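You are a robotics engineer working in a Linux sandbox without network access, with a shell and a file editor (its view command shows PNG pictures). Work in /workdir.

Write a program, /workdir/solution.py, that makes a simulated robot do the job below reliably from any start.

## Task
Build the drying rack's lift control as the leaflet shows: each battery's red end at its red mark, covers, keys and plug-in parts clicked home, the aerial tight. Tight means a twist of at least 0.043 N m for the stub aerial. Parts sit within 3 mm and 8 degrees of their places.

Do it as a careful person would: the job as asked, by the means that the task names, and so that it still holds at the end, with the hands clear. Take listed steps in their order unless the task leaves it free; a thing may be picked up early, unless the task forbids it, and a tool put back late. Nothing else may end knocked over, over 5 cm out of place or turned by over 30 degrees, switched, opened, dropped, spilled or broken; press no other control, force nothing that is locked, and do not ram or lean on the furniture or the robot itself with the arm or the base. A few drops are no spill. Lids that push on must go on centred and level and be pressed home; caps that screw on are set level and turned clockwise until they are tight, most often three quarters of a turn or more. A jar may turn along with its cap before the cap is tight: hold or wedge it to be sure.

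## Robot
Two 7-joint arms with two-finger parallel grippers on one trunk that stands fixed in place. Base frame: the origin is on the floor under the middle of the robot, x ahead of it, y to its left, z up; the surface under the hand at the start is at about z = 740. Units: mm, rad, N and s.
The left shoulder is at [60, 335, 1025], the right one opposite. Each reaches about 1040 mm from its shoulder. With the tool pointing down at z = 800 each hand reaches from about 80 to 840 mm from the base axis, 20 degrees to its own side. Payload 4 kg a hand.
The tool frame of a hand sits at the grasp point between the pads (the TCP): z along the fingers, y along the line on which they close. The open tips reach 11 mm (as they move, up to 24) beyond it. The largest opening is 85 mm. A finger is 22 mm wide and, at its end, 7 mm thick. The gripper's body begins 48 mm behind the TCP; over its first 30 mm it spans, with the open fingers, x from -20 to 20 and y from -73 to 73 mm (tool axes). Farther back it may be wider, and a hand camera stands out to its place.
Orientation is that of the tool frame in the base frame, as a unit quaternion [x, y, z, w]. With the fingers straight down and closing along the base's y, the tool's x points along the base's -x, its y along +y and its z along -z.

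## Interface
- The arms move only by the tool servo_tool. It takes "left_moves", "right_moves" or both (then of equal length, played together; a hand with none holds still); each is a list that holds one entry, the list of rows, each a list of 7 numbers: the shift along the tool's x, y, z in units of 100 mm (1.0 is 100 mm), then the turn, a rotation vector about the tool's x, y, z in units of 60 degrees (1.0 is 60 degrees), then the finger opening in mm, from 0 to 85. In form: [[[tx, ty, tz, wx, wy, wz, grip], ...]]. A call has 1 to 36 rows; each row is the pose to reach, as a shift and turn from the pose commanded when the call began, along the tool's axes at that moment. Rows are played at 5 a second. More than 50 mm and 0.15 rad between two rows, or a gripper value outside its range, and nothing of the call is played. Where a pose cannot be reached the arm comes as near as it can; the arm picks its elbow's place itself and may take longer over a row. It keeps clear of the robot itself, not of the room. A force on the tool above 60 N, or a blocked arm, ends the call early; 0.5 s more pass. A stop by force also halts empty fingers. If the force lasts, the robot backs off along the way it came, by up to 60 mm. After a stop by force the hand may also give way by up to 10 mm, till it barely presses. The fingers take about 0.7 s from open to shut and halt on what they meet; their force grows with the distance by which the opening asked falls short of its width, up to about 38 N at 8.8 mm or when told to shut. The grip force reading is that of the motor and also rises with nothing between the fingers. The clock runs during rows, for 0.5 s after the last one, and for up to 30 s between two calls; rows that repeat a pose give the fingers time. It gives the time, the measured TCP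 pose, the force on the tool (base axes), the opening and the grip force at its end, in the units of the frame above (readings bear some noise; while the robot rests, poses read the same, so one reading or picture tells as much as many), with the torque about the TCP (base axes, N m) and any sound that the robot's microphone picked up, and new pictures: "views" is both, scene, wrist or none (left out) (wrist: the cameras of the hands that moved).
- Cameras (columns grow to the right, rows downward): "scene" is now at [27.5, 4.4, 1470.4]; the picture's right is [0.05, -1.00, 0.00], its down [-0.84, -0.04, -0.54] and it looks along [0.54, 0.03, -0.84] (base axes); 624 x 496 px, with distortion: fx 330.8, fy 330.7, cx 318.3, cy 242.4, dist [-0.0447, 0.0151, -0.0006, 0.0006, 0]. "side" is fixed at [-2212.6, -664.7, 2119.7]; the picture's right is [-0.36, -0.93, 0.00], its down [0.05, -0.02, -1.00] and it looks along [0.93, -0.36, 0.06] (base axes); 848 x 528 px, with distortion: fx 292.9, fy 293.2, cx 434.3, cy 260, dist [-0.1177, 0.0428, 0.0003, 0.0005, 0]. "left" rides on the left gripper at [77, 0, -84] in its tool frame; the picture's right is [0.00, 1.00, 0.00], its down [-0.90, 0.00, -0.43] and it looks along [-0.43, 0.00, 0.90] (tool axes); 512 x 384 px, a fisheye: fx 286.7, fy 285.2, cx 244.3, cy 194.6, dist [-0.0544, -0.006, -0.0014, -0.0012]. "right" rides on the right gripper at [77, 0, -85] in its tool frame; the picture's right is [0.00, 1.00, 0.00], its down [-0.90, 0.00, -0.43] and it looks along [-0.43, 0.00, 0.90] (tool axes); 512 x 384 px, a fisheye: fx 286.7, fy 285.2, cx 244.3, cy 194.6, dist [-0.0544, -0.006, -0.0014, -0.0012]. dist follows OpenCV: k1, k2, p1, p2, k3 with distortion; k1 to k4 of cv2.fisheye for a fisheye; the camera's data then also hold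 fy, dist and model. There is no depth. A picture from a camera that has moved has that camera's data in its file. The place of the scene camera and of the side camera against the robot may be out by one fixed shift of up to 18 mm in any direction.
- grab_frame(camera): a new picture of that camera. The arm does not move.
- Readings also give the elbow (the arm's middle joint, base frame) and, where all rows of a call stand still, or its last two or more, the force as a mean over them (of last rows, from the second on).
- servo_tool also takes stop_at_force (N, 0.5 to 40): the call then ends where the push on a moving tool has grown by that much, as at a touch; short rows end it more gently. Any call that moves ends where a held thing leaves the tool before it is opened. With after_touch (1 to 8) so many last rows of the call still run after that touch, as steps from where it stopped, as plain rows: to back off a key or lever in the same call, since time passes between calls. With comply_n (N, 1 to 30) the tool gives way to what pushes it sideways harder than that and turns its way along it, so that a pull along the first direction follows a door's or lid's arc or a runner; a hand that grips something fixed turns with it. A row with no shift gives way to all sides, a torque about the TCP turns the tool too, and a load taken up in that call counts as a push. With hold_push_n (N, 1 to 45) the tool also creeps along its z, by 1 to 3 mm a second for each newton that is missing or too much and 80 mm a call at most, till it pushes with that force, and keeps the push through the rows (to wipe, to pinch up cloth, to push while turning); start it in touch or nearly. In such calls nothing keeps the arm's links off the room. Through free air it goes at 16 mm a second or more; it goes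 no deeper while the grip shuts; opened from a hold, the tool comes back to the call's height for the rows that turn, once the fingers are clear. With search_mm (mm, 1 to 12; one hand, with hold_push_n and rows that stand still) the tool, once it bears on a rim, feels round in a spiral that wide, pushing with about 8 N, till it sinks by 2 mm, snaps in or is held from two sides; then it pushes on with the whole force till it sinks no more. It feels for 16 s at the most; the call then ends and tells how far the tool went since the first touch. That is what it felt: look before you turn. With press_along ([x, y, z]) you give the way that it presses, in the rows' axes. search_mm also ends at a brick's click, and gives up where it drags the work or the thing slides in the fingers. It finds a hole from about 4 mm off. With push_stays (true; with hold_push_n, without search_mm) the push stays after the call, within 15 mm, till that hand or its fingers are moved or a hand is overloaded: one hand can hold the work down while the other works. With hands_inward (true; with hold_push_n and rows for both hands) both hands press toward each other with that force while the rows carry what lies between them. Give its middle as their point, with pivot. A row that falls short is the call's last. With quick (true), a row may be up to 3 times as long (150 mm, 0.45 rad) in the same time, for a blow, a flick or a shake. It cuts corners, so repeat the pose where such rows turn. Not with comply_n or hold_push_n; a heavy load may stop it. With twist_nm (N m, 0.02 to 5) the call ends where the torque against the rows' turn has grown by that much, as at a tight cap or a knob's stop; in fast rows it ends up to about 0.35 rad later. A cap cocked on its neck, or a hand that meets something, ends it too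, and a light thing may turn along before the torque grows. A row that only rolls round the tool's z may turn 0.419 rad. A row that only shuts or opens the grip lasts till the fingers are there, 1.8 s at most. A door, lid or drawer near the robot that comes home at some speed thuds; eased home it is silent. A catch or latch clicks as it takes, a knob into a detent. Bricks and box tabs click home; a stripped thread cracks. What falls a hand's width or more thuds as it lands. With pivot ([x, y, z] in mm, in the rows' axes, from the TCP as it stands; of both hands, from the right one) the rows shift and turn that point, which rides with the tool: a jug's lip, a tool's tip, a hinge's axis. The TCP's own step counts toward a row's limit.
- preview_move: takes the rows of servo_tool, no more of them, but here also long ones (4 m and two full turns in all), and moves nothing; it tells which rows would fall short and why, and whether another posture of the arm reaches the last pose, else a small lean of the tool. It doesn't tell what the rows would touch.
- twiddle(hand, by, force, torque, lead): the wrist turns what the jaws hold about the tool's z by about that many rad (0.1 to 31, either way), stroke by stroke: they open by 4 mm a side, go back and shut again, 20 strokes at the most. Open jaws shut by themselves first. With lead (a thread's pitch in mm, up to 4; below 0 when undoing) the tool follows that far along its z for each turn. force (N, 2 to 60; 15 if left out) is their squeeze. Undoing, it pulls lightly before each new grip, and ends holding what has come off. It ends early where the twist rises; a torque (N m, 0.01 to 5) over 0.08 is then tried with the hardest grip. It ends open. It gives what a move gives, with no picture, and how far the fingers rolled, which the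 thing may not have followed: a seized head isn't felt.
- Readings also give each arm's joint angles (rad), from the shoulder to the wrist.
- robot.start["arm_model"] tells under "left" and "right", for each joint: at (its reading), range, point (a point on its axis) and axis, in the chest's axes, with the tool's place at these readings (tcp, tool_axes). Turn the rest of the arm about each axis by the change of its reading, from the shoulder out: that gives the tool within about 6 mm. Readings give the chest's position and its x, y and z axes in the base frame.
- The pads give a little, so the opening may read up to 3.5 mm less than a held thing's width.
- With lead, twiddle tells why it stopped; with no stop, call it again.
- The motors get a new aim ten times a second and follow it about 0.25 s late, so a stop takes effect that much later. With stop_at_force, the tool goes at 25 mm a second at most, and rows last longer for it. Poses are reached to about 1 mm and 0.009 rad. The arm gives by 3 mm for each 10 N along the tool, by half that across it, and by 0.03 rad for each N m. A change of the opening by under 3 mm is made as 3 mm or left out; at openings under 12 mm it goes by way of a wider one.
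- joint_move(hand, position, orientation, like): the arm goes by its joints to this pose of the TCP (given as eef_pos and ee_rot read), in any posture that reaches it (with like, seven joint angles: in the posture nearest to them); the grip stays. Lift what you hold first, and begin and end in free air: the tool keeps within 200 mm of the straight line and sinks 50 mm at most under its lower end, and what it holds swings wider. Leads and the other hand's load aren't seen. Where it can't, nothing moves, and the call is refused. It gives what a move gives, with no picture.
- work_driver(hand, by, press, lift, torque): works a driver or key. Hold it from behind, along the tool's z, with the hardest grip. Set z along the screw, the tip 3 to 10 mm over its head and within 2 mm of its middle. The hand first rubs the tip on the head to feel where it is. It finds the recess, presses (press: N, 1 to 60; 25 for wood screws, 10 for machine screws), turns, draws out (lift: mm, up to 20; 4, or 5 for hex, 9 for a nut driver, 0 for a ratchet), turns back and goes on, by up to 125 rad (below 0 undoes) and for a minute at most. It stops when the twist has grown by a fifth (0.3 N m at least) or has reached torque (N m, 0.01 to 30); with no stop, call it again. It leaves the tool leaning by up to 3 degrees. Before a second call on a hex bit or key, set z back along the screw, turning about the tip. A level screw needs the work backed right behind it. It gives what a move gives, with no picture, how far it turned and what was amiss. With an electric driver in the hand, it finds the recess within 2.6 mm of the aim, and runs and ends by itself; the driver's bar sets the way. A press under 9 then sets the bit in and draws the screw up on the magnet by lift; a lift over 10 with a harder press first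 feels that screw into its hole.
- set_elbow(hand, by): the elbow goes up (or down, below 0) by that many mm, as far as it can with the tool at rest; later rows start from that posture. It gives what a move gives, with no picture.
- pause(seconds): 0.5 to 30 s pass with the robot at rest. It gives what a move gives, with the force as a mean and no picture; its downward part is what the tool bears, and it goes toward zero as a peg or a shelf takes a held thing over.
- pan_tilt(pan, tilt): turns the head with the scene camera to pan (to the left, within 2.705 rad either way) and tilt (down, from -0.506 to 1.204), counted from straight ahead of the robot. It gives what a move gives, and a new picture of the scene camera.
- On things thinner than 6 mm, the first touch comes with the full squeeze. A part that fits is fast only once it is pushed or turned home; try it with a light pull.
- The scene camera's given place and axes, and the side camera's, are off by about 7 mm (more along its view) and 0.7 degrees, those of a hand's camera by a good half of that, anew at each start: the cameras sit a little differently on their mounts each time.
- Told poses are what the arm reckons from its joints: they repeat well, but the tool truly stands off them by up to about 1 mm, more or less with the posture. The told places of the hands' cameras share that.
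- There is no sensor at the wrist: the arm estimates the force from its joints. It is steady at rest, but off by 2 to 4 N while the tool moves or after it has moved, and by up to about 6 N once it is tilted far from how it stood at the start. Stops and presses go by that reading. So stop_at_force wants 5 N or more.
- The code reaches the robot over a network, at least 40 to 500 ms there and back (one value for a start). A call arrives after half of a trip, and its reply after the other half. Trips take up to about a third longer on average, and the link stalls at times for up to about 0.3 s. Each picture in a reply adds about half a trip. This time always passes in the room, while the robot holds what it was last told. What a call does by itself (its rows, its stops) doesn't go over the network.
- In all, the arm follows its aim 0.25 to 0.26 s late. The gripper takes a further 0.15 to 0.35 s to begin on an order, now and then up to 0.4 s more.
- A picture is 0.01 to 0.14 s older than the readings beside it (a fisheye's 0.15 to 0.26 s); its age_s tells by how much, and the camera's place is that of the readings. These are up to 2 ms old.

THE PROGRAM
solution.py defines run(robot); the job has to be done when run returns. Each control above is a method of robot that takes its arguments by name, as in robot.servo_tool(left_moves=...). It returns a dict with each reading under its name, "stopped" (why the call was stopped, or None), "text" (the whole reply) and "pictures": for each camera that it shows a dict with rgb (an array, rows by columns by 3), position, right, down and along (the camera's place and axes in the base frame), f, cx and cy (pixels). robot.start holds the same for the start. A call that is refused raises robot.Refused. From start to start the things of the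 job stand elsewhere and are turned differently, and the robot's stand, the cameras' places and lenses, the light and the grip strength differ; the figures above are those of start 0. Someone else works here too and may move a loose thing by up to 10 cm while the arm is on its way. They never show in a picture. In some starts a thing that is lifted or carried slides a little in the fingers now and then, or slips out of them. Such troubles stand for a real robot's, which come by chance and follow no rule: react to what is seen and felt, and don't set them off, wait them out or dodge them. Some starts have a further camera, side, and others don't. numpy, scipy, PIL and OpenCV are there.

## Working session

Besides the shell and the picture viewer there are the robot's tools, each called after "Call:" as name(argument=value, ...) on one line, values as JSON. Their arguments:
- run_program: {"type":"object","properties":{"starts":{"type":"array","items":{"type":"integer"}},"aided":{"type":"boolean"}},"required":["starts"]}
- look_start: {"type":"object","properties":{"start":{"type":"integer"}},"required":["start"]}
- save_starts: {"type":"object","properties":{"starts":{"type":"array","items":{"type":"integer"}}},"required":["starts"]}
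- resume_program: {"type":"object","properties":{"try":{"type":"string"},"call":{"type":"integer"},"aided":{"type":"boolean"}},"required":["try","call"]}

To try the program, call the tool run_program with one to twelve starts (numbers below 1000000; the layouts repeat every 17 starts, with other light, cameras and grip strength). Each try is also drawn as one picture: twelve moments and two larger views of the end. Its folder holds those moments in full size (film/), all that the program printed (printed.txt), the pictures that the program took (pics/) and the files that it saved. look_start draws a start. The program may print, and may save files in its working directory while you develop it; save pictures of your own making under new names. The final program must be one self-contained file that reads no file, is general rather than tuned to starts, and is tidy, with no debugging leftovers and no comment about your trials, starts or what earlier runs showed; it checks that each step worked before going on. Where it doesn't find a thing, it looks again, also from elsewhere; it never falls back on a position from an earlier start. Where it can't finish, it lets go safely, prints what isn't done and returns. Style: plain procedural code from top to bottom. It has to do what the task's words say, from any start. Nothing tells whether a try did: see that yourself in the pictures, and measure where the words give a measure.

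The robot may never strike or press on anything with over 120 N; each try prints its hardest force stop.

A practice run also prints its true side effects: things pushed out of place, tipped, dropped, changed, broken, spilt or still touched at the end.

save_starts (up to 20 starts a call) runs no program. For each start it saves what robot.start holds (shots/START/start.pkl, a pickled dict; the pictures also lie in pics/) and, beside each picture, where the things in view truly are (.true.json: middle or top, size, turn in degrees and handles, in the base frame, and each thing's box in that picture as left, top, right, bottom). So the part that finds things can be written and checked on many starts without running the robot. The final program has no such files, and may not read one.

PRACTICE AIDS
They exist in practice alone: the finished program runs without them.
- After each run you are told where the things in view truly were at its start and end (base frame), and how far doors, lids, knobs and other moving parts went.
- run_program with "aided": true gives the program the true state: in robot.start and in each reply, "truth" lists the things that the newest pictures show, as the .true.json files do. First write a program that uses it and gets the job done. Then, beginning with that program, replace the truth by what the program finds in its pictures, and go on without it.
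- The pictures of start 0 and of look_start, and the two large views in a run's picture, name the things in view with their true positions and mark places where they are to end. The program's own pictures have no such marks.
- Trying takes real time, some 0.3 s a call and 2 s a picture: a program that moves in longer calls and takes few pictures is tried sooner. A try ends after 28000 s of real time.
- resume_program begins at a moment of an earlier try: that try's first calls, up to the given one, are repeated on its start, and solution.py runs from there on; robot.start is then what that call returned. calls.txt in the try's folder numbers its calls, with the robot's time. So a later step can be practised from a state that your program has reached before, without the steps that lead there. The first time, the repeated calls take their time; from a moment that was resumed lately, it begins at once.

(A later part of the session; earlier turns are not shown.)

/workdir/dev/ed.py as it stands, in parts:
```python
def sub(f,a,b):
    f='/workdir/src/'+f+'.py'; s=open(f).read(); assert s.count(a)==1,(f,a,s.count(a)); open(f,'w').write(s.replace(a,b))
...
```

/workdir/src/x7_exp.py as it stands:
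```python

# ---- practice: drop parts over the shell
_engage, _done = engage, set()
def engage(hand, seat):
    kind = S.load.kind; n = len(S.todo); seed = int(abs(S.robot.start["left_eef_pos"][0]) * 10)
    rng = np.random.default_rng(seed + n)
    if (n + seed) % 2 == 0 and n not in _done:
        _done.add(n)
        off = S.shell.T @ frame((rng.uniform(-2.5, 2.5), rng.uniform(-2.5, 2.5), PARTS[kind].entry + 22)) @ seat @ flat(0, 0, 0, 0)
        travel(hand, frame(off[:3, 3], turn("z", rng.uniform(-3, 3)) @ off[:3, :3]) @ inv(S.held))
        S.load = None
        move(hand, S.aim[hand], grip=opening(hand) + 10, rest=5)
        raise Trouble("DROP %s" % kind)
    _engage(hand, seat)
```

```bash
cd /workdir; cat src/h_job.py src/z_debug.py; cat src/x7_exp.py src/x8_exp.py
```

```text
# ---------------------------------------------------------------- handling

def lower(hand, goal, force, step=2.0):
    """Lowers the tool toward the goal until it meets that force.  Returns how far above the goal it is."""
    stopped = move(hand, raised(goal, S.aim[hand][2, 3] - goal[2, 3]), goal, step=step, stop_at_force=force)["stopped"]
    short = S.tool[hand][2, 3] - goal[2, 3]
    if stopped:
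        S.aim[hand] = raised(goal, short)
    elif short > 2:
        move(hand, raised(goal, short))
    return short


def let_go(hand, spare, lift):
    S.load = None
    move(hand, S.aim[hand], grip=opening(hand) + spare, rest=3)
    move(hand, raised(S.aim[hand], lift), step=12, rest=2)


def pick(item, way):
    """Looks at the thing from above its grasp, takes it and lifts it."""
    hand, before = way.hand, item.T
    use(hand)
    S.failed.append(way.grasp[:3, 3])
    travel(hand, raised(way.grasp, HOVER), grip=way.wide)
    if len(S.failed) % 3:  # a shadow can mislead this one view, so every third try does without it
        relocate([snap(hand)], item, 4)
    goal = item.T @ inv(before) @ way.grasp
    move(hand, raised(goal, 22), step=15)
    deeper = 1.5 * perched(item)
    if lower(hand, raised(goal, -deeper), 12, step=4) > 2.5 + deeper:
        raise Trouble("the fingers met something at the %s" % item.kind)
    move(hand, S.aim[hand], grip=0, rest=5)
    if abs(opening(hand) - way.width) > (5.5 if item.fallen and not way.final else 2.5):
        let_go(hand, way.wide - opening(hand), HOVER)
        raise Trouble("the fingers missed the %s" % item.kind)
    S.load, S.handled, S.failed = item, item.kind, []
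    S.held = frame((inv(S.tool[hand]) @ goal)[:3, 3] * [1, 0, 1]) @ inv(goal) @ item.T
    if way.final:
        view_load(hand, False)
    move(hand, raised(S.aim[hand], 30), step=10)


def drag(item):
    """Draws a thing a little way out of a tight spot, with the finger tips on its top."""
    hand, T, shift = warily(way_out, item)
    log("drag", item.kind, hand, d6(T), shift)  #D
    use(hand)
    travel(hand, raised(T, 20), grip=0)
    lower(hand, raised(T, -12), 6, step=1)
    pressing = raised(S.aim[hand], -3)
    move(hand, pressing, frame(shift) @ pressing, step=2, rest=2)
    move(hand, raised(S.aim[hand], HOVER), step=8)
    item.T, item.fallen = frame(0.7 * shift) @ item.T, True


def view_load(hand, carried):
    """Sees how the load sits between the pads: off to one side when just taken, lower when it has slid."""
    view, item, found = snap(hand), S.load, []
    before, centre = view.tool @ S.held, PARTS[item.kind].centre
    axes = tool_axes(heading(view.tool[:3, 1]) - 90)
    line, spread, far = (axes[:, 2], [.3, .3, 1.5], 9) if carried else (axes[:, 0], [1, .3, .03], -6)
    for shift, spin in ((0, 0), (-3, 0), (3, 0), (6, 0), (far, 0), (0, -8), (0, 8)):
        start = frame(apply(before, centre) + shift * line, tilted(spin * axes[:, 1]) @ before[:3, :3]) @ frame(-centre)
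        found.append(fit([view], item.model, start, spread + [.5, 1, .5], (6, 4, 3, 2), axes))
    best = max(found, key=lambda fitted: fitted[1])
    T, share = best if best[1] > 1.3 * found[0][1] else found[0]
    log("  slide", [round(float(s), 2) for _, s in found])  #D
    show("hold", [view], item, T, share, before)  #D
    if not carried:
        item.share = share
    elif share < 0.55 * item.share:
        raise Trouble("the %s has shifted in the fingers" % item.kind)
    S.held = inv(view.tool) @ T
    view.screens += placed(item.pieces, T)
    return view


def sight(hand, seat):
    """Brings the load over its seat and sees just where the two are; a large load first looks past itself."""
    kind, views = S.load.kind, []
    for aside in (1, 0) if PARTS[kind].size.max() > 60 else (0,):
        over = frame(UP * (PARTS[kind].entry + 22) + aside * (15 * UP - 75 * S.desk[:3, 1]))
        travel(hand, over @ S.shell.T @ seat @ inv(S.held))
        views.append(view_load(hand, True))
    relocate(views, S.shell, 8)


def lay_down(hand, target):
    """Lowers the load at the target until it is borne, and lets it go."""
    item, goal = S.load, target @ inv(S.held)
    travel(hand, raised(goal, 30))
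    move(hand, raised(goal, 12), step=10)
    lower(hand, raised(goal, -4), 8, step=1.5)
    item.T = frame((*(S.tool[hand] @ S.held)[:2, 3], target[2, 3]), target[:3, :3])
    let_go(hand, 10, HOVER + 10)


def engage(hand, seat):
    """Sets the held part on its seat; where it meets a rim it tries the likeliest spot next."""
    entry = PARTS[S.load.kind].entry
    grid = np.stack(np.meshgrid(*[np.arange(-3, 3.1, 0.25)] * 2), -1)
    belief, S.clicks = np.exp(-norm(grid, axis=2) / 0.6), 0
    for hop in range(16):
        if hop % 4 == 0:
            sight(hand, seat)
        goal = S.shell.T @ seat @ inv(S.held)
        aim = frame((*grid[np.unravel_index(cv2.GaussianBlur(belief, (0, 0), 2).argmax(), belief.shape)], 0)) @ goal
        if S.load.kind == "plate" and hop % 4 == 0:
            past_cover = frame(2.5 * S.shell.T[:3, 0]) @ aim
            move(hand, raised(past_cover, 22), raised(past_cover, entry + 4), step=4)
        move(hand, raised(aim, entry + 3), step=6)
        log("  lag", d6(inv(S.tool[hand]) @ raised(aim, entry + 3)))  #D
        lower(hand, raised(aim, -8), 8, step=1.5)
        miss = S.tool[hand][:3, 3] - goal[:3, 3]
        log("  engage", S.load.kind, aim[:2, 3] - goal[:2, 3], miss, S.clicks)  #D
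        if miss[2] < entry - 2 or S.clicks:
            return
        belief *= 1 - 0.85 * np.exp(-(norm(grid - miss[:2], axis=2) / 0.7) ** 4)
        move(hand, raised(S.aim[hand], 3))
    raise Trouble("the %s does not go in" % S.load.kind)


def press(hand, force):
    lower(hand, raised(S.aim[hand], -10 - force), force)


def follow(hand, item, seat):
    """Sees how the work has shifted the shell, and with it the part on its seat."""
    view = snap(hand)
    view.screens += placed(item.pieces, S.shell.T @ seat)
    score, T = refit([view], S.shell, S.shell.T)
    show("follow", [view], S.shell, T, score)  #D
    S.shell.T = T if score > 0.1 else S.shell.T
    item.T = S.shell.T @ seat


def press_home(hand, item):
    """Presses on the part with the shut finger tips.  Returns whether it clicked, or a loose fit is down."""
    goal = tips_on(item, PARTS[item.kind].aside * item.T[:3, 1], S.aim[hand][:3, :3])
    move(hand, S.aim[hand], grip=0, rest=3)
    move(hand, raised(goal, 12), step=8)
    for preload, force in ((0, 25), (0, 38), (5, 40)):
        if preload:
            move(hand, raised(S.aim[hand], -preload), step=2, rest=1)
        press(hand, force)
        above = S.tool[hand][2, 3] - goal[2, 3]
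        log("  thumb", item.kind, force, S.tool[hand][:3, 3] - goal[:3, 3], S.clicks)  #D
        home = S.clicks or (item.kind in ("battery", "board") and -3 < above < 1.5)
        if home or above < -3:
            break
    move(hand, raised(goal, 35), step=12)
    return home


def sweep(hand, item, place):
    """The tool's yaws over the place, from which and to which it is free to roll clockwise."""
    blocks = obstacles(item, S.shell)
    yaws = np.arange(290, 69, -10) - posture(hand, frame(place, tool_axes(0))).roll
    room = np.array([min(gap(hand_balls(30), T, blocks), 2 * ease(hand, T) + 6)
                     for T in (frame(place, tool_axes(yaw)) for yaw in yaws)])
    a, b = max(runs(room >= min(10, np.sort(room)[-6])), key=np.ptp)
    log("  sweep", a, b, room.round().astype(int))  #D
    return yaws[a], yaws[min(b - 1, a + 18)]


def screw(hand, item, seat, first, last):
    """Turns the aerial down in strokes between the two yaws.  Returns whether the twist rose twice in a row."""
    reach = S.tool[hand][2, 3] - S.shell.T[2, 3] - seat[2, 3] - 1.5
    stopped, rolled = False, 0.0
    while rolled < 50:
        by, torque = (0.5, 0.075) if stopped else (np.radians(first - last), 0.05)
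        why = take(S.robot.twiddle(hand=hand, by=float(by), force=20, torque=torque, lead=1.5))["stopped"] or ""
        S.load, S.aim[hand], S.grip[hand] = None, S.tool[hand], 30.0
        if (stopped and "twist" in why) or "nothing" in why:
            return "twist" in why
        stopped, rolled = "twist" in why, rolled + by
        follow(hand, item, seat)
        start = frame(item.T[:3, 3] + UP * reach, tool_axes(first))
        steer(hand, glide(S.aim[hand], start, roll=winding(hand, start)) + [start] * 2)
        raise_elbow(hand)
    return False


def insert(item, way):
    """Sets the held part on its seat and drives it home.  Returns whether it is home."""
    hand, kind, seat = way.hand, item.kind, nearest_seat(item.kind, way.target)
    if kind == "aerial":
        first, last = sweep(hand, item, way.release[:3, 3])
        seat = seat @ flat(0, 0, 0, first - yaw_and_lean(S.shell.T @ seat @ inv(S.held))[0])
    engage(hand, seat)
    if kind == "aerial":
        home = screw(hand, item, seat, first, last)
    else:
        if not S.clicks:
            press(hand, 20)
        log("  press", kind, S.tool[hand][:3, 3] - (S.shell.T @ seat @ inv(S.held))[:3, 3], S.clicks)  #D
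        home = S.clicks
    let_go(hand, 4.5, 40)
    follow(hand, item, seat)
    if not home and kind != "aerial":
        home = press_home(hand, item)
    item.T, item.fallen = S.shell.T @ seat, True
    return home


def nearest_seat(kind, T):
    return min(free_seats(kind), key=lambda seat: norm(S.shell.T @ seat - T))


def lodged(item):
    """Whether the part has sunk some way into its seat; pulling it out could lift the shell."""
    p, seat = PARTS[item.kind], S.shell.T @ nearest_seat(item.kind, item.T)
    off, k = centre_of(item) - apply(seat, p.centre), 2 * p.round
    return norm(off[:2]) < 3 and off[2] < p.entry - 2 and between(item.T[:3, k], seat[:3, k]) < 16 and upright(item)


def finish(item, way):
    """Drives a lodged part home where it is.  Returns whether it is home."""
    hand, seat = way.hand, nearest_seat(item.kind, item.T)
    use(hand)
    if item.kind != "aerial":
        travel(hand, raised(way.grasp, HOVER), grip=0)
        item.T = S.shell.T @ seat
        return press_home(hand, item)
    place = item.T[:3, 3] + UP * (PARTS[item.kind].lows[0] + tip(way.width))
    first, last = sweep(hand, item, place)
    travel(hand, frame(place + UP * HOVER, tool_axes(first)), grip=way.wide)
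    lower(hand, frame(place, tool_axes(first)), 12, step=4)
    home = screw(hand, item, seat, first, last)
    let_go(hand, 4.5, 40)
    return home


def build_in(item):
    """From now on the part counts as a piece of the shell."""
    seat = nearest_seat(item.kind, item.T)
    S.shell.pieces = S.shell.pieces + placed(item.pieces, seat)
    S.shell.model = model(S.shell.pieces, 2.5)
    S.things = [other for other in S.things if other is not item]
    S.taken.append((item.kind, seat[1, 3]))
    S.clicks = 0


def bring_home(kind, attempt):
    """Takes a part of this kind to its seat, by way of the table if it has to be turned or gripped anew."""
    if attempt:
        S.handled = kind if attempt > 3 else S.handled
        locate(tour(attempt), S.todo)
    item = min((item for item in S.things if item.kind == kind), key=lambda item: norm(item.T[:2, 3] - S.shell.T[:2, 3]),
               default=None)
    if item is None:
        raise Trouble("the %s is not to be seen" % kind)
    for k in range(6):
        inspect(item)
        try:
            way = warily(next_move, item)
        except Trouble:
            if not attempt:
                raise
            drag(item)
            continue
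        log(kind, way.hand, way.final, round(way.cost, 1), d6(way.grasp)[:3], "lean %.0f" % norm(yaw_and_lean(way.grasp)[1]), "call", S.robot.n)  #D
        if lodged(item) and (k == 0 or kind == "aerial"):
            home = finish(item, way)
        else:
            pick(item, way)
            home = insert(item, way) if way.final else lay_down(way.hand, way.target)
        if home:
            return build_in(item)
    raise Trouble("the %s does not go home" % kind)


def back_off():
    """Lifts the working hand clear and lays its load on a bare spot."""
    hand, item = S.hand, S.load
    move(hand, raised(S.aim[hand], np.clip(S.table + 130 - S.aim[hand][2, 3], 0, 70)), step=15)
    if item:
        blocks, balls = obstacles(item), hand_balls(opening(hand) + 10)
        spots = rests(item, levelled(item.kind, item.T))
        costs = [cost + strain(hand, T @ inv(S.held)) + worry(gap(balls, T @ inv(S.held), blocks)) for T, cost in spots]
        lay_down(hand, spots[np.argmin(costs)][0] if spots else item.T)
    unwind(hand)


def persist(step, subject):
    """Takes a step; after a mishap it backs off and takes it again."""
    for attempt in range(12):
        try:
            if attempt:
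                back_off()
            return step(subject, attempt)
        except Trouble as trouble:
            print("Trying again, as %s." % trouble)
            log("TROUBLE", trouble)  #D
    raise Trouble("twelve attempts have failed")


def run(robot):
    begin(robot)
    try:
        persist(first_look, draw_back())
        while S.todo:
            mark_step()  #D
            persist(bring_home, S.todo[0])
            S.todo.pop(0)
        print("The lift control is built.")
    except (Trouble, robot.Refused) as trouble:
        print("Stopped, as %s.  Not built in: %s." % (trouble, ", ".join(S.todo)))
    try:
        back_off()
        park(S.hand)
    except (Trouble, robot.Refused) as trouble:
        print("The hands are not clear, as %s." % trouble)

# ---- development only
import pickle, time
np.set_printoptions(precision=2, suppress=True, linewidth=170)
LOG = open("log.txt", "a") if __name__ != "sol" else None
def log(*a):
    if LOG: print(*a, file=LOG, flush=True)
    else: print(*a)
def say(*a):
    print(*a)
    if LOG: log(*a)
def d6(T): return np.r_[T[:3, 3], rotvec(T[:3, :3])]
def overlay(view, items, centre, wmm=80, W=400, H=400, gamma=.65):
    C = camera(view); c = np.array(centre, float); a = c - C[:3, 3]; d = norm(a); a /= d
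    r = unit(C[:3, 0] - a * (C[:3, 0] @ a)); dn = np.cross(a, r)
    u, w = np.meshgrid((np.arange(W) - W / 2) * wmm / W, (np.arange(H) - H / 2) * wmm / W)
    im = sample(view.picture["rgb"][..., ::-1].copy(), project(view, np.eye(4), c + u[..., None] * r + w[..., None] * dn))
    im = (255 * (im / 255.) ** gamma).astype(np.uint8)
    for k, (m, T) in enumerate(items):
        P = apply(T, m.P[outline(view, m, T)[0]]) - C[:3, 3]
        for x, y in np.stack([P @ r, P @ dn], 1) * (d / (P @ a))[:, None] * W / wmm + [W / 2, H / 2]:
            if abs(x) < 1e4 and abs(y) < 1e4: cv2.circle(im, (int(x * 16), int(y * 16)), 14, [(0, 255, 255), (255, 0, 255), (255, 255, 0)][k % 3], -1, cv2.LINE_AA, 4)
    return im
def grid(ims, n):
    ims = list(ims)
    while len(ims) % n: ims.append(ims[0] * 0)
    return np.vstack([np.hstack(ims[i:i + n]) for i in range(0, len(ims), n)])
def keep(name, view, **more):
    pickle.dump(dict(pic=view.picture, hand=view.hand, tool=view.tool, grip=view.opening, mount=S.mount[view.hand], **more), open(name + ".pkl", "wb"))
< truncated lines 346-444 >
...P05zHeGKggTf2yfPjmHioQJICKSwnyf29KiMN+nlsWHioT5Pv4pp6VFYVbhtrQozCrUsvpQkTABRERSmA24LS0KswG1bDRUJEwAEXGxMHfdXdiz0mDzc5jZvnxQL+yhbgzj5xUcYRbRoxzfSROmvvP5eMM5zDaOc4x3DS8c188xdjW8NE3fKT2L4RwmN18THTc/wTnMroaXpnHz3VKYgSrCDKTpM1goTAARkRTmeBVhjqeWYUJhAoiIpDC/VhHm19TyG6EwAUREUpjfqwjze2q5TChMABFxsTALOh6CNhNmYIYd496OTsZzmEX1KMe33DnMZV3Co/dkpHOP9rc2RrCo+jvemelP5zDtb3mMYDMblvg6fyYa188xbvW/n9N7ZbeX49x82HyDlw9Hnrz8BOcwnfLdUpi/qgjzV5o+Z4TCBBARSWH+piLM36jlH0JhAoiIpDD/VRHmv9TyP6EwAUREUpiZgxWEiT+2t8wWLBImgIi4WJiFOgcPqps2wlSY351sk6NfRDKew6ykRzm+kyZMs3OPZucq6+3KfMD7YQxburZwmvStaTx/tzz1zxeJZscH5eu1+ucBL8fNzj2anavk5mvj3Hy3FGZN7vSxKMyaNH1qB4uECSAiksJswm1pUZhNqOWnwSJhAoiIpDA7cltaFGZHatkpWCRMABGRFGY/FWH2o5YDhcIEEBEXC7NytRsFOz81P4cZnCv08+dL3phzmDvH5Ri/e1o4+7j7+6dSjqUjw5bPg1suiY1gYYYjzJjhlx82XhzBphmOMP9LE1zUb2U4a9UzrOOokpTDzddEx83Xxrn52jg33y2FOVNFmDNp+swRChNARCSFuUJFmCuo5WqhMAFERFKYO1SEuYNa7hYKE0BEJIX5s4owf6aWJ4XCBBARFwuzNN4gaH6E+aBNserRDZLxCLOqHuX4TpowzY4MzY4kr6TyzDv5eQyrvL7lvj2laPzzGyOujagRzdoNaVKu/wLKMTsyNDuS5OZr49x8txRmimEKwsQf26dP6mEiYQKIiKQws3NbWhRmdmqZa5hImAAiIinMotyWFoVZlFqWGCYSJoCISAqzKrelRWFWpZY1homECSAiLhZm9S8WdBidPsZUmKnyrM+3ZeQbc4S523EE6Nfn3rVnP/o7aoeysltyes1YE8HeMdyHGfDRsEu1DkUkesY8RVr7EWBQ/1Y9gwdSDjdfEx03Xxvn5mvj3Hy3FGYXFWF2oenjLxQmgIhICjNIRZhB1HKIUJgAIiIpzAkqwpxALcOFwgQQEUlhTlMR5jRqOUMoTAARcbEwp/o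2+CGkovkR5p5zRT16ntSvnhg/r+AIs4Ye5fhOmjDNjgzNjiRDvAK7XctgY1s2TAgPfTb05Xis37UxhZpFsytDRz0sN5RyzI4MzY4kufnaODffLYW5V0WYe2n6HBAKE0BEJIV5SkWYp6jlWaEwAUREUpi/qwjzd2p5RyhMABGRFOYzFWE+o5YvhMIEEBEXC/Pk9NNLf8pufoQZnvf3c8GfvTFHmGZHhhmGLS8XdTLxucp6/+Q8UuZOBFvSJKrQ16voCLNm6KWdafeFswmBmx88yUs5ZkeG3HxYqvPytXFuvlsKs9RwBWHij+3T58PhImECiIikMD/itrQozI+oZZ3hImECiIikMD/htrQozE+oZbPhImECiIikML/ktrQozC+pZefhImECiIiLhTkHN3A0P8LMAfdhxibjEWZNPcrxnTRhNu3X8HSrHFFsWaG4OrVf9HXUDmUly13dW79KFMuYeURwiHe/l+Odlzf0u9k4ik3OsrJ23dw0PvHeisGPS0Wx7YX/3r1pPuVw8zXRcfO1cW6+Ns7Nd0thRqoIM5KmzyShMAFERFKYs1SEOYtafisUJoCISApzpYowV1LLH4TCBBARSWHuVBHmTmq5RyhMABFxsTDbTGo4e1a5KFNhPj4y/O7djLpJjJ9XIMwMepTjO2nCNFtKmy29C41ZuK5yThurt2nTJ95HafzItUaFt/tHs17DVq+925hyzJbSZktvbr42zs13S2HeUxHmPZo+D4XCBBARSWGmHKEgTPyxvWWaESJhAoiIpDBzcFtaFGYOapl7hEiYACIiKcxi3JYWhVmMWpYcIRImgIi4WJgDz2R6VriQ+ZI8e/5359Qo+sYsyc2W0ldq+Lw78mkEe99wcafQxuWbC2WNTLSB8KDUDTotOB/OvhpceEjQNr+X42ZLaW4+CJOXr41z891SmM2508eiMJvT9Gk1QiRMABGRFGZXFWF2pZbdhMIEEBFJYQ5SEeYgajlUKEwAEZEU5kQVYU6klhFCYQKIiIuFuXRWg7rZe5ovyb+8vLXHwqbJuCT/SI9yfCdNmGZHhmZHkvp7xo9svpMt1Vwaz9h11fYvR0SzP4dfH7KsEOWYHRmaHUly87Vxbr5bCnOtijDX0vTZIBQmgIhICnOfijD3UcuDQmECiIikME+rCPM0tTwnFCaAiEgK87aKMG9Ty7tCYQKIiIuF+U5+1nhAKfMjzOkFmnV5+jgoPgX389odYRbOOShlyVWxrKRhf8uDAxbn3nEqlgXXuey/qR+Nd199zu+da7Gs7vbg/fna0fj2FoubDdkSy+4Ynj3n5mui4+bD2yF5+do4N98thZl3pIIw8cf26VNgpEiYACIiKczS3JYWhVmaWpYZKRImgIhICrMWt6VFYdailnVHioQJICKSwmzKbWlRmE2p5WcjRcIEEBEXC/PjLot/mHHQ/FnySnOCU/1UWzeG8fMKjjAL6lGO76QJU3/jRuGhLT+qbKOltL40rmJYerernqvd9mKR7GOnN3HQO4AqDN+0Y1VVyuHmJ1h6VzEsvbn5Cd4B5JTvlsIcpiLMYTR9RgqFCSAiksKMUhFmFLWMEQoTQEQkhTlbRZizqeVcoTABRERSmKtUhLmKWq4RChNARFwsTH13CDNhVvHb+lno+W7xKbifVyDMWnqU4ztpwjRbSpstvdulzNLql9I29vlWjxPxgTRe/2qejikmR7PhI/PW6vWg/8txs6W02dKbm6+Nc/PdUpgXVIR5gabPZaEwAUREUpj3VYR5n1o+EgoTQEQkhZlqlIIw8cf2lmlHiYQJICKSwszJbWlRmDmpZZ5RImECiIiLhbmi7cDpOyubL8mLvju2+PoDb8yS/P4PWUsdWxfL5oTumFn2BW3Llu5h1rWd7sWyYYYl+fwK3mlW/5N4SR79yGuIx05t6T3+T987P1EON18THTdfG+fma+PcfLcUpid3+lgUpidNn3qjRMIEEBFJYbbgtrQozBbU8vNRImECiIikMP1UhOlHLbsLhQkgIpLCHKwizMHUMlgoTAARcbEw9ZNvZsLch+9eSMYludr2bmZLabOl99T1w55+WSsy0Wt59dfjeo7y8Cl3ruvLcbOltNnSm5uf4PW7TvluKcz5KsKcT9NnoVCYACIiKcx1KsJcRy03CoUJICKSwtyvIsz91PKQUJgAIiIpzDMqwjxDLc8LhQkgIi4Wpr7Njpkwnbf9MX5euyW52VI6olNgmTLFbCx/nU1VPDrS0rvUtwuHjyhvY3Pr3nl6oTyNj+k88tmc76NZmpDGL0rvphyzpTQ3Xxvn5mvj3Hy3FGb6EAVh4o/t0ydjiEiYACIiKcx83JYWhZmPWhYMEQkTQEQkhfkBt6VFYX5ALcuGiIQJICKSwqzNbWlRmLWpJQsRCRNARFw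sTP8Dp3+pU9t8SZ7l4pjpxWzJtyRPobYk7xB3bvb+fbGss2EHdbOlt1f/QS1SpYtjqfFlZTT+7/Gs9/L+HMuc3wEXyrj5gqU3N18b5+a7pTADQhSEiT+2T5/eISJhAoiIpDCHc1taFOZwajkqRCRMABGRFGY0t6VFYUZTS1uISJgAIiIpzDnclhaFOYdazgsRCRNARFwszE/HLB56/Yb5krzd5Us5LxVIxiV5ET3K8Z00YdpfERHBNo+4E9rvLVqSPx7sszhrhUh2sdX2Vdnm0tK74pPlDVY2iGT3nHaxC2X6rneHQlq8fXc5Lcm5+fAqCl6+Ns7N18a5+W4pzB9DFISJP7ZPn2MhImECiIikMC9yW1oU5kVqeSVEJEwAEZEU5gNuS4vCfEAt/wwRCRNARCSFmXq0gjDxx/aW6UaLhAkgIi4Wpr7DrZkwWzvtoGv8vHbPkoc4lrrpDEvpJ8xzfrGqNnZhW4uvRjWgpfeUkMBHQZ421j1+fLs6+Wl8y+Vr0z13RLPo0SN3/jaVcrj5mui4+do4Nx+uqvPy3VKY5bnTx6Iwy9P0qTRaJEwAEZEUphe3pUVhelHLj0eLhAkgIpLCbMltaVGYLall69EiYQKIiKQw/VWE6U8tewiFCSAiLhbm7VOnq3dpbL4kr+zx29LKfd+Yq+T6NazihqvbZkvvSysXz23+TpzjveKJb2hfOaFE0aXzKYebL1h6c/MT3NDulO+WwoxTEWYcTZ+pQmECiIikML9TEeZ31HKRUJgAIiIpzPUqwlxPLTcJhQkgIpLCPKAizAPU8rBQmAAi4mJh/mJbfO6tv8yX5M6Puhg/r+AI00OPcnwnTZj6UveAYSmtX60Oatfm3yb5ael9rOqVqSlaRLIJHbaNPridXprmn+LymZLVI9jZsRttPVtSDjc/wdVwp3xtnJuvjXPz3VKYj1WE+Zimz99CYQKIiKQwM4xRECb+2N7y7TEiYQKIiKQw83NbWhRmfmr57hiRMAFERFKYH3JbWhTmh9Sy3BiRMAFExMXCfPbF8h71NpkvyT+4N7F++/X+8Sm4n9duA+FtjqVupGEpve/SmUM/fmRjpT09tsxMTUvvrh5ZChRqYGOrvVqMan9yyMvxp76Na1z5NZrlHrtq3KIelMPN10THzdfGufnaODffLYXZljt9LAqzLU2f9mNEwgQQEUlh9lQRZk9q2UcoTAARkRTmCBVhjqCWIUJhAoiIpDAnqQhzErWMFQoTQERcLMxvfVjgxRbmS/JCV255zKv6xlwl/7LWona/bbWxyBWtnrydaZijdig7XCDop8tHbIyVCTt+51MaD/hikUfFMza2v+yWKUuL0PjzYWcX1zhgYzlXTdx08ALt0M7N10THzYdXVPDytXFuvlsKc4uKMLfQ9NkuFCaAiEgK84iKMI9Qy5+EwgQQEUlhXlIR5iVqeVUoTAARkRTmQxVhPqSWfwmFCSAiLhbmtcaLtmY+bDMVZmk4wsyjm8T4ee32w9SfuDGew9TPJe4znKscef/cg7kF41iEZ4M71XInfgJoueEcJjc/wbnKfYZzldz8BLchLXf7c5jvjVUQJv7YPn2KjBUJE0BEJIVZgdvSojArUMvKY0XCBBARSWF6c1taFKY3taw/ViRMABGRFGYrbkuLwmxFLduMFQkTQERcLEz9aoWZMGc5PWNo/LwCYebVoxzfSROmvoG88XYg/faerE4byIeyPoNy3WjWMZIV7tz6ULrqNH7uv2V5Avwi2HnDOUxufoLbh5zytXFuvjbOzXdLYY5REeYYmj7jhMIEEBFJYU5WEeZkavmVUJgAIiIpzAUqwlxALRcLhQkgIpLC3KAizA3UcrNQmAAi4mJh6i+jMRPmYKeX4xg/r+Q1u/Ev8OOokDRhmp17NDtXmcrXM6BPcxurVW+8V4HFNF750qpfx9yNZrNCr/l0q0U5Zucezc5VcvO1cW6+Wwrzuoowr9P0uSUUJoCISArziYown1DLf4TCBBARSWG+FSovzClrj9v/y55ir5spVGROABGRNGcBbl2L5ixALQuFiswJICIuNmfdiQN3lfvS/GTmoqsFrnV6K1lPZqqYc9KMLJU8N9hYx0qtLt6aTich039ztu+Y65rBDCczvzuTZfvx+za213Ays8w5zzG2XTZ2q/LEuQt7Uw43XzMeN18b5+Zr49x8tzSnD3f6WDSnD02fxqEicwKIiKQ523FbWjRnO2rZIVRkTgARkTRnLwVz2n9sb9lXKEwAEZEU5kgVYY6klqOFwgQQERcLc/rmLH+HnTA/mel8+cP4eSX3F6kIs8tgL9/nzWLZ0llFJ59+PtxRO5RlOhkUNHVILGuW7+Gt2jNGvBz/Ptfi3TfGxrIz+YstfdaHxlOuD1rxSftYVnVO69ZfH6M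cbr4mOm6+Ns7N18a5+W4pzCUqwlxC02e5UJgAIiIpzK0qwtxKLeOFwgQQEUlhHlUR5lFqeVwoTAARkRTmZRVhXqaW14TCBBARFwtz/N6g7AMCzG/I3A0vKK+qm8T4eSU7CasIUz83a7z6Y3aVp2D5bJ6PSsQl2hdOv5pjvIOdmy+4ysPNT3C16P/uYM8yTkGY+GP79HlnnEiYACIiKUwPbkuLwvSglu+PEwkTQEQkhVmR29KiMCtSyyrjRMIEEBFJYdbjtrQozHrUssE4kTABRMTFwlzRzPvgP7nNr/50ddrOwvh5BcLMpiTM4bgxZQRrNWb8kaWj6arNcced5Mu6hEfvyUhXebKs86nybY9IttX/fk7vld1ejm/Y2iDtFxMimN+4P1qWLkE53HxNdNx8bZybr41z891SmP1VhNmfpk+gUJgAIiIpzLEqwhxLLccLhQkgIpLCnKIizCnU8muhMAFERFKYC1WEuZBafi8UJoCIuFiY9f7JeaTMHfOrP2FO72E0fl6BMCvrUY7vpAkzunSjERm3RrGZFUuXvLO6t6N2KOv+29WAfy9EsbRlbRdW1uzzcnx+90ZvzfgriuWq8KRr2UvEH1y8ssCSn6PYsioxywPa0Dg3H5555OXDfUS8fHgZEC/fLYV5QkWYJ2j6/CoUJoCISArzhoowb1DL34TCBBARSWE+VRHmU2r5r1CYACIiKcyM4xWEiT+2t8w8XiRMABFxsTC/btjIu8Vp8xeUn14VszfqgG4M4+e1uyHz+HvXi//8dzQ7lbrxzfQt6DJ3pfiFXnub2FiKPe/ND46ly+I/vThjy93Gxibubd6thh+NZ5ndeM/AbJOYb9qR3+8tRjncfE103HxtnJsPR568fLcUZjXu9LEozGo0fWqOFwkTQEQkhdmQ29KiMBtSyybjRcIEEBFJYX7BbWlRmF9Qy47jRcIEEBFJYfZWEWZvatlPKEwAEXGxMM/vW5A9JMD8Knn5600XepwLjE/B/bhemCEt9SjHd9KEaXZ1OzB40Y3gxzaWanmRyp/UoKvh2TedrXIoZSwLNzwidMjxCE+/qpv9/BnlmF3d5uZr49x8bZyb75bCnK4izOk0fWYKhQkgIpLCXKoizKXUcoVQmAAiIinMbSrC3EYtdwiFCSAiksI8piLMY9TyZ6EwAUTExcL0OJSl/fIr5lfJaz68e/j0lmS8Sl5Ej3J8J02YZle3G7Q6l6PapMRXya9PztplwvRYdspwlXz240X/zewWy7Z9G56/9TzKMbu6zc3Xxrn52jg33y2F+VxFmM9p+qSYIBImgIhICjPrBAVh4o/tLbNPEAkTQEQkhVmY29KiMAtTy6ITRMIEEBFJYVbitrQozErUsuoEkTABRMTFwnz0nVdYwDDzq+QTYb+d95LxKnkRPcrxnTRh6vt8Grctqux4JKeV0z6foayf45Ecvz73rj370f/l+OF/G9j+2B7BThse+eHmwx3pvHxtnJsPD6Hz8t1SmL7c6WNRmL40fboIhQkgIpLCHKAizAHUMkgoTAARkRRmqIowQ6nlBKEwAUREUphTVYQ5lVpOEwoTQERcLMyQocN6HUkdaSrMaYMLDwnapu9hbvy8AmF+qEc5vpMmTLOl9OW2QR0Gpo9NdIP6qGmLlu7KHsualr/XpudfxPdw7J7xtNrdksVy0LjZUpqbr41z87Vxbr5bCnOXijB30fTZKxQmgIhICvMXFWH+Qi1PCYUJICKSwrypIsyb1PJ3oTABRERSmH+rCPNvavlMKEwAEXGxMPVHUcyE6fzIjPHz2r0+ss9Ur+L1e8eyfzwebHiykZbSY094rf71u8RL8sI5B6UsuSrxkly/EX1MkaLD10VSDjdfEx03Xxvn5ie40d0p3y2FWXyigjDxx/bpU2qiSJgAIiIpzOrclhaFWZ1afjRRJEwAEZEUZiNuS4vCbEQtP5koEiaAiEgKsz23pUVhtqeWX04UCRNARFwsTB/HyTczYf7+bkTF4JzJuCRXE6b+iKLxCLNpDa8TPfMmvrhze0jQ+1vej2XZDfu56f+OGI8wufma6Lj52jg3P8Ejk/93hBmmIswwmj6RQmECiIikML9REeY31HKWUJgAIiIpzGUqwlxGLVcKhQkgIpLC3K4izO3UcqdQmAAi4mJh/h22qOHsNObCjH9UOObrSW/MRZ+zQVln1hmZ+GLN/R+yljq2LpblnB7RaOY4OpKMfuQ1xGNnLJvxzbbM7dvQ+JC1Xn9Eh8Wy+vO2ns81iHK4+ZrouPnaODdfG+fmu6Uw/1AR5h80fe4JhQkgIpLC/E9FmP9Ry5RhImECiIikMLOFKQgTf2xvmSNMJEwAEZEUZhFuS4vCLEIti4WJhAkgIi4W5prKi8PLzTEX5nKnh7KNn9fuCFO/vaf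y+pb79pSiI8NNebM27loq8bnKNm28pq+prC2ZKxQpWHo/jeu3A23bMCE89NnQl+PcfE103HxtnJuf4HYjp3y3FOan3OljUZif0vRpHiYSJoCISAqzE7elRWF2opZdhcIEEBFJYQ5UEeZAajlIKEwAEZEU5jgVYY6jlhOFwgQQERcL079HUPxXucyFGQpP+gx5Y44w9dt7jOceP6w0aF+/HxMfYepvN5tlOMLUbwfKVLR13aAvE9+eZDz3yM2HJ3p4+QluN3LKd0thrlYR5mqaPmuFwgQQEUlh7lYR5m5quU8oTAARkRTmSRVhnqSWp4XCBBARSWHeUhHmLWp5WyhMABFxsTDfuuaV69kP5sLMAlvjPkzGI8ziepTjO2nC1K9WPzOceyz59OyO9jVjWW7Ducq91bK+s+xjTWirN48IW0Xj+tXt0BqF/7h6nY4wufma6Lj52jg3P8HVc6d8txRmrnAFYeKP7dMnb7hImAAiIinMEtyWFoVZglqWDhcJE0BEJIVZg9vSojBrUMta4SJhAoiIpDAbc1taFGZjatk0XCRMABFxsTBP+HhViyluLsymf7Vs0brzG3OEqV+tDjUcYU7L7l2nx4XE27hVaz4oauNvsaxzwTZ9N3smvnpuPMLk5mui4+Zr49z8BFfP/+8Ic4iKMIfQ9BkmFCaAiEgKM1xFmOHUMkooTAARkRTmDBVhzqCWs4XCBBARSWEuVxHmcmq5SihMABFxsTA7xJ2bvX+fuTAHvLftr+o335hzmPrV6njDuccpvy6q3qqxJjTDucpKec5N+O5zTWiGDYf/cFzd9tm06RPvo5TDzddEx82HZ8x5+do4N98thXlWRZhnafpcEAoTQEQkhXlHRZh3qOV9oTABRERSmC9UhPmCWqaKEAkTQEQkhflOhIIw8cf2ljkjRMIEEBEXC9OzZNblE6uZCzPboLtr1jV+Y44w9avVPoar2/p72I1HmAN/OvdBuxRxiY4w9avbx+bfn3PCJ/HVdh/D1W1uvjbOzU9w9dwp3y2FWYc7fSwKsw5NH88IkTABRERSmM24LS0Ksxm1bBEhEiaAiEgKszO3pUVhdqaWfkJhAoiIpDADVYQZSC0HC4UJICIuFuYqr0Glp5w1F+aJi+ELbp19Y85hNokZlK9xkTi2IWfb2SmLjnTUDmUb+3rHeFeKYwGxkcFXu9F46xWDLsbViWMP47bXnluTxn8/urj7N2XiGMsd2Tn+MYmUm6+JjpuvjXPztXFuvlsK81sVYX5L02e+UJgAIiIpzB9UhPkDtVwnFCaAiEgKc4+KMPdQy/1CYQKIiKQwf1UR5q/U8oxQmAAi4mJhHp89aHjf8uYbCH/eMvLuZ+V0kxg/r932bmEbFg3IVC6WbTEsyfVNM6YbLu7om2AUWXOX+YTSeAnHRZx6hiU5Nz/BKyemGy7ucPO1cW6+WwozTaSCMPHH9umTPlIkTAARkRRmbm5Li8LMTS3zRYqECSAiksIsyW1pUZglqeUHkSJhAoiIpDBrcltaFGZNalk7UiRMABFxsTAnO06+mQnT+ZEZ4+eVvNPH8RvHdxK3d3Pc3tPIsCTXXy0xx3D7kP6qiJIzHxzL/wGNH3LcDnTcsCTn5mui4+YneBWFUz5s78bLd0thdlMRZjeaPgFCYQKIiKQwh6oIcyi1HC4UJoCISAozQkWYEdQyWihMABGRFOZMFWHOpJZzhMIEEBEXCzPdw6xrO90zF2Z1p33SjJ/X7qKPvmTen2d7sVEHSIBxZc+PqNwqjl2Jabu+6BRaelfok+3HUN/ES3V9yWx89pybr4mOm6+Nc/MTLMmNz567nzAPqgjzIE2fH4XCBBARSWGeUxHmOWp5UShMABGRFOZdFWHepZYPhMIEEBFJYaaIUhAm/tjeMnWUSJgAIuJiYdYd5f2om6f5kjzvL8WarcqbjEvyInqU4ztpwjRbSuubZhhfv/u2YxOMG4YNh/c47p88vPlOtlRzKcdsKc3N18a5+do4N98thVmGO30sCrMMTZ/yUSJhAoiIpDDrcltaFGZdaukVJRImgIhICvMzbkuLwvyMWraMEgkTQEQkhdlFRZhdqKW/UJgAIuJiYea7ueiboW3NjzCnwvZuhd6Yq+T6/ZAZDfdPjnC81dH4zHgBx1sdixqW5Pr9k7HFwlNVrpj4fs6MhvsnufnaODc/wf2ZTvluKcwYFWHG0PSJEwoTQEQkhTlXRZhzqeV3QmECiIikMNeoCHMNtVwvFCaAiEgKc6+KMPdSywNCYQKIiIuF2e7bxXXLpjY/wvzat2gGnz1v3FVy43Ztve8M6llscBxrN6n4n347aen9dpnvNwWNSbxU15fMvobbjbj5mui4+XCEyctPsCT3Ndxu5H7CfKQizEc0fR4LhQkgIpLCTBu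tIEz8sb1lhmiRMAFERFKYebgtLQozD7XMHy0SJoCISAqzFLelRWGWopYfRouECSAiLhbm0o7ZAnybmwvzXKvtq7KlSsYleVk9yvGdNGHq17AyfNRyxdwNtJQ2W3ovzrV4942xsYm2g6vouOE8ttaEAZ0iKIebL1h6c/O1cW6+Wwrzc+70sSjMz2n6tI0WCRNARCSF2V1FmN2pZU+hMAFERFKYwSrCDKaWI4TCBBARSWFGqggzklpOEgoTQERcLEz9vhczYTrfn2P8vHZXyfUbyI1LcrOlt37/pPOmTHRD+2TDkpybL1h6c/MT3NA+2e2X5BtVhLmRps8WoTABRERSmIdUhHmIWh4RChNARCSFeV5FmOep5SWhMAFERFKY91SEeY9aPhQKE0BEXCzMfSGD1hXPaX6E2f7y1h4LlyfjkryIHuX4TpowzZbSZkvvxb3Ov7U3Ko71Mlwln5j1/Prb1eOY8/7JJkt1wdKbm6+Nc/PdUpgFJykIE39snz7vTRIJE0BEJIVZltvSojDLUssKk0TCBBARSWEybkuLwmTU0nuSSJgAIiIpzObclhaF2ZxatpokEiaAiLhYmI1meW9c2cFcmF1bPww8eiIZd1xXW5LrN5AfMVzd1rdlM75+V99mzbgk1w+8P9/qcSI+MPEN8EcMV7e5+Qm2cTMuybn5binMUSrCHEXTZ4xQmAAiIilMm4owbdRyslCYACIiKcx5KsKcRy0XCIUJICKSwlyrIsy11HKDUJgAIuJiYf6vt0Z6DG35UeUHybgkL6JHOb6TJkxvxw3kxhvOCzqWzDUNr9/d5Fgy7zTs0K7fcN5uwftd4wrQODdfEx03HzYW5uUnuKHdKd8thXlFRZhXaPpcFwoTQEQkhfmnijD/pJZPhMIEEBFJYaaLURAm/tje8q0YkTABRERSmHm5LS0KMy+1LBAjEiaAiLhYmCMd98OYCdP5kRnj5xUIM68e5fhOmjD/uru47LWGcYk2BDZbetdfmq1t7mlx7E/Ds+T6jejFDec8ufmCpTc3P8GN7sUN5zzdT5gfc6ePRWF+TNPHJ0YkTAARkRRma25Li8JsTS3bxYiECSAiksLsoSLMHtSyl1CYACIiKcxhKsIcRi1HCoUJICIuFuasT857j+hvLkznR2aMn1cgzJJ6lOM7acKcZbKU1t/EsXRt4TTpW9PSu3ngudOjlsSyqoZXWtSqeu6TuwNi2aVtLb4a1YByuPma6Lj52jg3Xxvn5rulMBepCHMRTZ8lQmECiIikMDepCHMTtdwqFCaAiEgK87CKMA9Ty6NCYQKIiKQwL6gI8wK1vCwUJoCIuFiY+tu4zITpvCGk8fPaPRq5vJn3wX9yJ766rV+sMW4srF98yWK4qq7fb1moxNY9D9PQODc/wX2Vxo2FufnaODffLYX5tk1BmPhj+/TJYhMJE0BEJIX5LrelRWG+Sy09bCJhAoiIpDDLcVtaFGY5alnRJhImgIhICtOT29KiMD2pZT2bSJgAIuJiYer3w5gJ0/lkoPHzCoSZTY9yfCdNmEeXeRf8pWdconf3mC29r932XuQ/P46NnPIwRafMNK7fiG5c2nPzBUtvbn6CG92NS3v3E2YfFWH2oenTXyhMABGRFGaIijBDqOVYoTABRERSmLEqwoylllOEwgQQEUlhzlcR5nxquVAoTAARcbEwTx/2vvLuRHNhHkzuJbnafZiZHDeQ56+zqYpHR1pK66+EMF4N395icbMhW2ITvX/8e8cN53Pr3nl6oTzlcPMTvHLCeDWcm6+Nc/PdUpg/qQjzJ5o+J4TCBBARSWFeVRHmVWp5QyhMABGRFOZfKsL8i1o+FQoTQEQkhZk+VkGY+GN7y4yxImECiIiLhXnDcd+LmTCdH5kxfl67JfngTIMr9IlLvFuRfqQ33HAkOeaDwU/WrYhjab4qtvu9S8TnavJ9yLZZiXcr4uYnOJIcbjiS5OZr49x8txRmZe70sSjMyjR9qsWKhAkgIpLCrM9taVGY9allw1iRMAFERFKYbbgtLQqzDbX8IlYkTAARkRRmgIowA6hlb6EwAUTExcJ8XmDw5NhvzY8w/ZP7PkyzDYT9ItMEdurVa3LjdpHp/Dv16OXXdXKHyZFpuvoN7DlZ5i/+3wv4+Jn+xV84/lz4F9cUZ+UvHpnGr0/XgZyaqex/9WwTOlz+MPXWzmxvnivH1vvHMfuP/Pv2DbT/f6f7dO8MLVuumBZ+eCDD/z9EphkM/2M4/2GTYY4/zNDLr5N/L7/Agdr/RCWt/Utz6Zcy7QO9o+LPTclX8d9JMx1/rT5M/+9zjj/XxyfNyFLJs98c1gYenp87/uV4e8d/63+uj3PzQ77l52vj3HxtnJuvjbvfvzSrVf6lWU3eWSv8lwZARCT/pdmt8i/Nbmq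5T/gvDYCISP5Lc1LlX5qT1PK08F8aABGR/Jfmlsq/NLeo5W3hvzQAIuLif2nKNk1XfX+dMabCLef48xTcj0O4vnEmf06c1X9p2Gx7VHxn+zeblKRD87QfTU+bs0sISx9VYViri/3sGdq/BxdKvF2yxD9hzMdvzCfjB3nF6+Obd55IcT1TFIvxyVO39dqmrOaK+DNDOo5jV37pcuGnoLFs587dH/6UZvDL8TtH1pbsVGgsO7Wm+457rQax0LW/PrncOobt3Vy8ceDaSFb9dNVrjes0fDk+7/P771fcP4ntKVy5ffj0zswrf7+Dte5Gs4M9RqV8r8J4Fvf7vwN6Dhv+cvx/C7PIwC2Tj/9zbfv7ju/RU6/fjfr717pmwnTwdR18XQe/3UyY025cTHfr0bHt+nebQ18NHbHkjv7fdfVvx7j6+4njFISJP3a8nzhOJEwAEZEUZgluS6vvJ6aWpeNEwgQQEUlh1uC2tPp+YmpZK04kTAARkRRmY25Lq+8nppZN40TCBBARRWHq80f///0Jnz055+Wa+FKY7xv+/LeZjRdP/zCA6X9nfb7p86Vw5up+hdJHvPxz/se6MD162qPim9u/53RNkjC3ZfRa8l+rKHa8aK05LzJ1jrdnTmDf1Rx4YujXcWzUTf9DPbbQ5fycGU7Fnyo8he1a9XO+u1MHxetiPHI8rVfHyjGs3/XP//TI0ODleIujZW9+lyGG7W9Z7dMPRzWJ18U4LU1Kf4/Hk9mK7eXGHf148MvxDMf9mo8aNZU9CpvxcwuP/vG6GHfOiPs5TayNZWvbufaqpfXcWJhDVIQ5hKbPMKEwAUREUpjhKsIMp5ZRQmECiIikMGeoCHMGtZwtFCaAiEgKc7mKMJdTy1VCYQKIiIuFuaZn6pZ1p8SaCrPjjE3zfi4eEK//nV+1MC+ZCdMvqOz/BzoO9rE=']
def run(robot):
    import zlib, base64
    robot = Spy(robot); begin(robot)
    d = min((pickle.loads(zlib.decompress(base64.b64decode(b))) for b in BLOBS), key=lambda d: sum(norm(d["tool"][h] - S.tool[h]) for h in HANDS) + abs(d["reply"]["clock"] - S.reply["clock"]) / 10)
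    vars(S).update(d); take(robot.start); S.aim = dict(S.tool); S.clicks = 0
    try:
        persist(lambda kind, attempt: bring_home(kind, attempt + 1), S.todo[0]); S.todo.pop(0)
        for _ in range(0):
            if S.todo: mark_step(); persist(bring_home, S.todo[0]); S.todo.pop(0)
    except Trouble as t: print("Stopped", t)
    print("left", S.todo, "calls", robot.n)
```

```bash
cd /workdir; cat dev/ed.py; cat > dev/final.py <<'EOF'
"""Final build: a-h without the debug lines; then a few checks."""
import ast, glob, builtins, re
src = "".join(open(f).read() for f in sorted(glob.glob("/workdir/src/[a-h]_*.py")))
src = "".join(l for l in src.splitlines(True) if not l.rstrip().endswith("#D"))
src = re.sub(r"\n+(\n# -{20,})", r"\n\n\1", src)
open("/workdir/solution.py", "w").write(src)
tree = ast.parse(src)
print(len(src.splitlines()), "lines", len(src), "chars")
for k, l in enumerate(src.splitlines(), 1):
    if len(l) > 120: print("long", k, len(l), l.strip()[:70])
top = {}
for n in tree.body:
    if isinstance(n, (ast.FunctionDef, ast.ClassDef)): top[n.name] = n
    elif isinstance(n, (ast.Import, ast.ImportFrom)):
        for a in n.names: top[a.asname or a.name] = n
    else:
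        for m in ast.walk(n):
            if isinstance(m, ast.Name) and isinstance(m.ctx, ast.Store) and m.id.isupper(): top[m.id] = n
loads = {m.id for m in ast.walk(tree) if isinstance(m, ast.Name) and isinstance(m.ctx, ast.Load)}
print("unused top:", [k for k in top if k not in loads])
for f in [n for n in tree.body if isinstance(n, ast.FunctionDef)]:
    st = {m.id for m in ast.walk(f) if isinstance(m, ast.Name) and isinstance(m.ctx, ast.Store)} | {m.arg for m in ast.walk(f) if isinstance(m, ast.arg)}
    st |= {m.name for m in ast.walk(f) if isinstance(m, (ast.FunctionDef, ast.ExceptHandler)) and m is not f and m.name}
    ld = {m.id for m in ast.walk(f) if isinstance(m, ast.Name) and isinstance(m.ctx, ast.Load)}
    if st - ld - {"_"}: print("unused in", f.name, st - ld - {"_"})
    und = ld - st - set(top) - set(dir(builtins))
    if und: print("UNDEFINED in", f.name, und)
    if st & set(top): print("shadows in", f.name, st & set(top))
attrs = {}
for m in ast.walk(tree):
    if isinstance(m, ast.Attribute) and isinstance(m.value, ast.Name) and m.value.id == "S":
        attrs.setdefault(m.attr, set()).add(type(m.ctx).__name__)
print("S:", {k: v for k, v in attrs.items() if len(v) < 2})
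print(sorted(attrs))
EOF
python3 dev/final.py
```

```text
def sub(f,a,b):
    f='/workdir/src/'+f+'.py'; s=open(f).read(); assert s.count(a)==1,(f,a,s.count(a)); open(f,'w').write(s.replace(a,b))
def fn(f,name,new):
    "replace a whole top-level function"
    import re
    f='/workdir/src/'+f+'.py'; s=open(f).read()
    m=re.search(r'^def %s\(.*?(?=^\S|\Z)'%name,s,re.S|re.M); assert m,name
    body=m.group(0); tail=body[len(body.rstrip('\n')):]
    open(f,'w').write(s[:m.start()]+(new.strip('\n')+tail if new.strip() else '')+s[m.end():])
1668 lines 77944 chars
long 232 124 "buzzer": part([rod(0, 0, 13.9, 0, 7.7, "black"), rod(0, 0, 13.9, 7.7,
long 242 127 seats(BOARD_X + x, KEY_Y, 18, 4), (2.5, 7, 11.5), 9, lies=[TOPPLED, FL
long 332 130 return {**fits, "black": np.maximum(fits["black"], 0.6 * fits["grey"])
long 338 121 return SimpleNamespace(hand=hand, picture=picture, told=frame(picture[
long 489 126 """Moves the tool through the poses.  The commanded pose isn't told: i
long 566 123 return np.array([[*p, r] for a, b, r in rods for p in np.linspace(a, b
long 603 124 return min((arm.spare - 6) / 3, (arm.span - 270) / 8, max((arm.ahead -
long 657 132 if (abs(shift) > (long / 2.7 + 8 * item.fallen if long > 25 else 6 * (
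long 737 134 """Yields ways, with the costs of all that follow: to a seat, to a res
long 781 121 """For a thing that is hemmed in: a hand, the pose with its shut tips 
long 887 126 take(S.robot.joint_move(hand=hand, position=place.tolist(), orientatio
long 969 128 """Pictures from above, all along the table; the wrist's roll changes 
long 1196 127 """Boxes over all else: low ones for the beige rests and what may lie 
long 1220 129 starts += [T @ frame(p.centre, turn(axis, angle)) @ frame(-p.centre) f
long 1228 125 """Looks for a fallen part on the shell: at its seats, by its colours,
long 1236 121 guesses = [raised(T, dz) for maps in (plain, foreign) for T in matches
long 1332 125 hand, T = vantage(centre_of(item), 145 + PARTS[item.kind].size.max() /
long 1350 123 """Fits the thing at T, or a little beside it if that is clearly bette
long 1607 121 item = min((item for item in S.things if item.kind == kind), key=lambd
unused top: ['run']
shadows in mark {'outline'}
shadows in part {'seats', 'lies'}
shadows in tip {'opening'}
shadows in finger_pieces {'opening'}
shadows in finger_faces {'opening'}
shadows in make_view {'opening'}
unused in travel {'cost'}
shadows in vantage {'sight'}
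shadows in map_clutter {'rests'}
unused in inspect {'roll'}
S: {}
['aim', 'clicks', 'clutter', 'desk', 'ends', 'failed', 'foot', 'grip', 'hand', 'handled', 'held', 'leaflets', 'load', 'mount', 'reply', 'rests', 'robot', 'shell', 'table', 'taken', 'tall', 'things', 'tint', 'todo', 'tool', 'wall']
```

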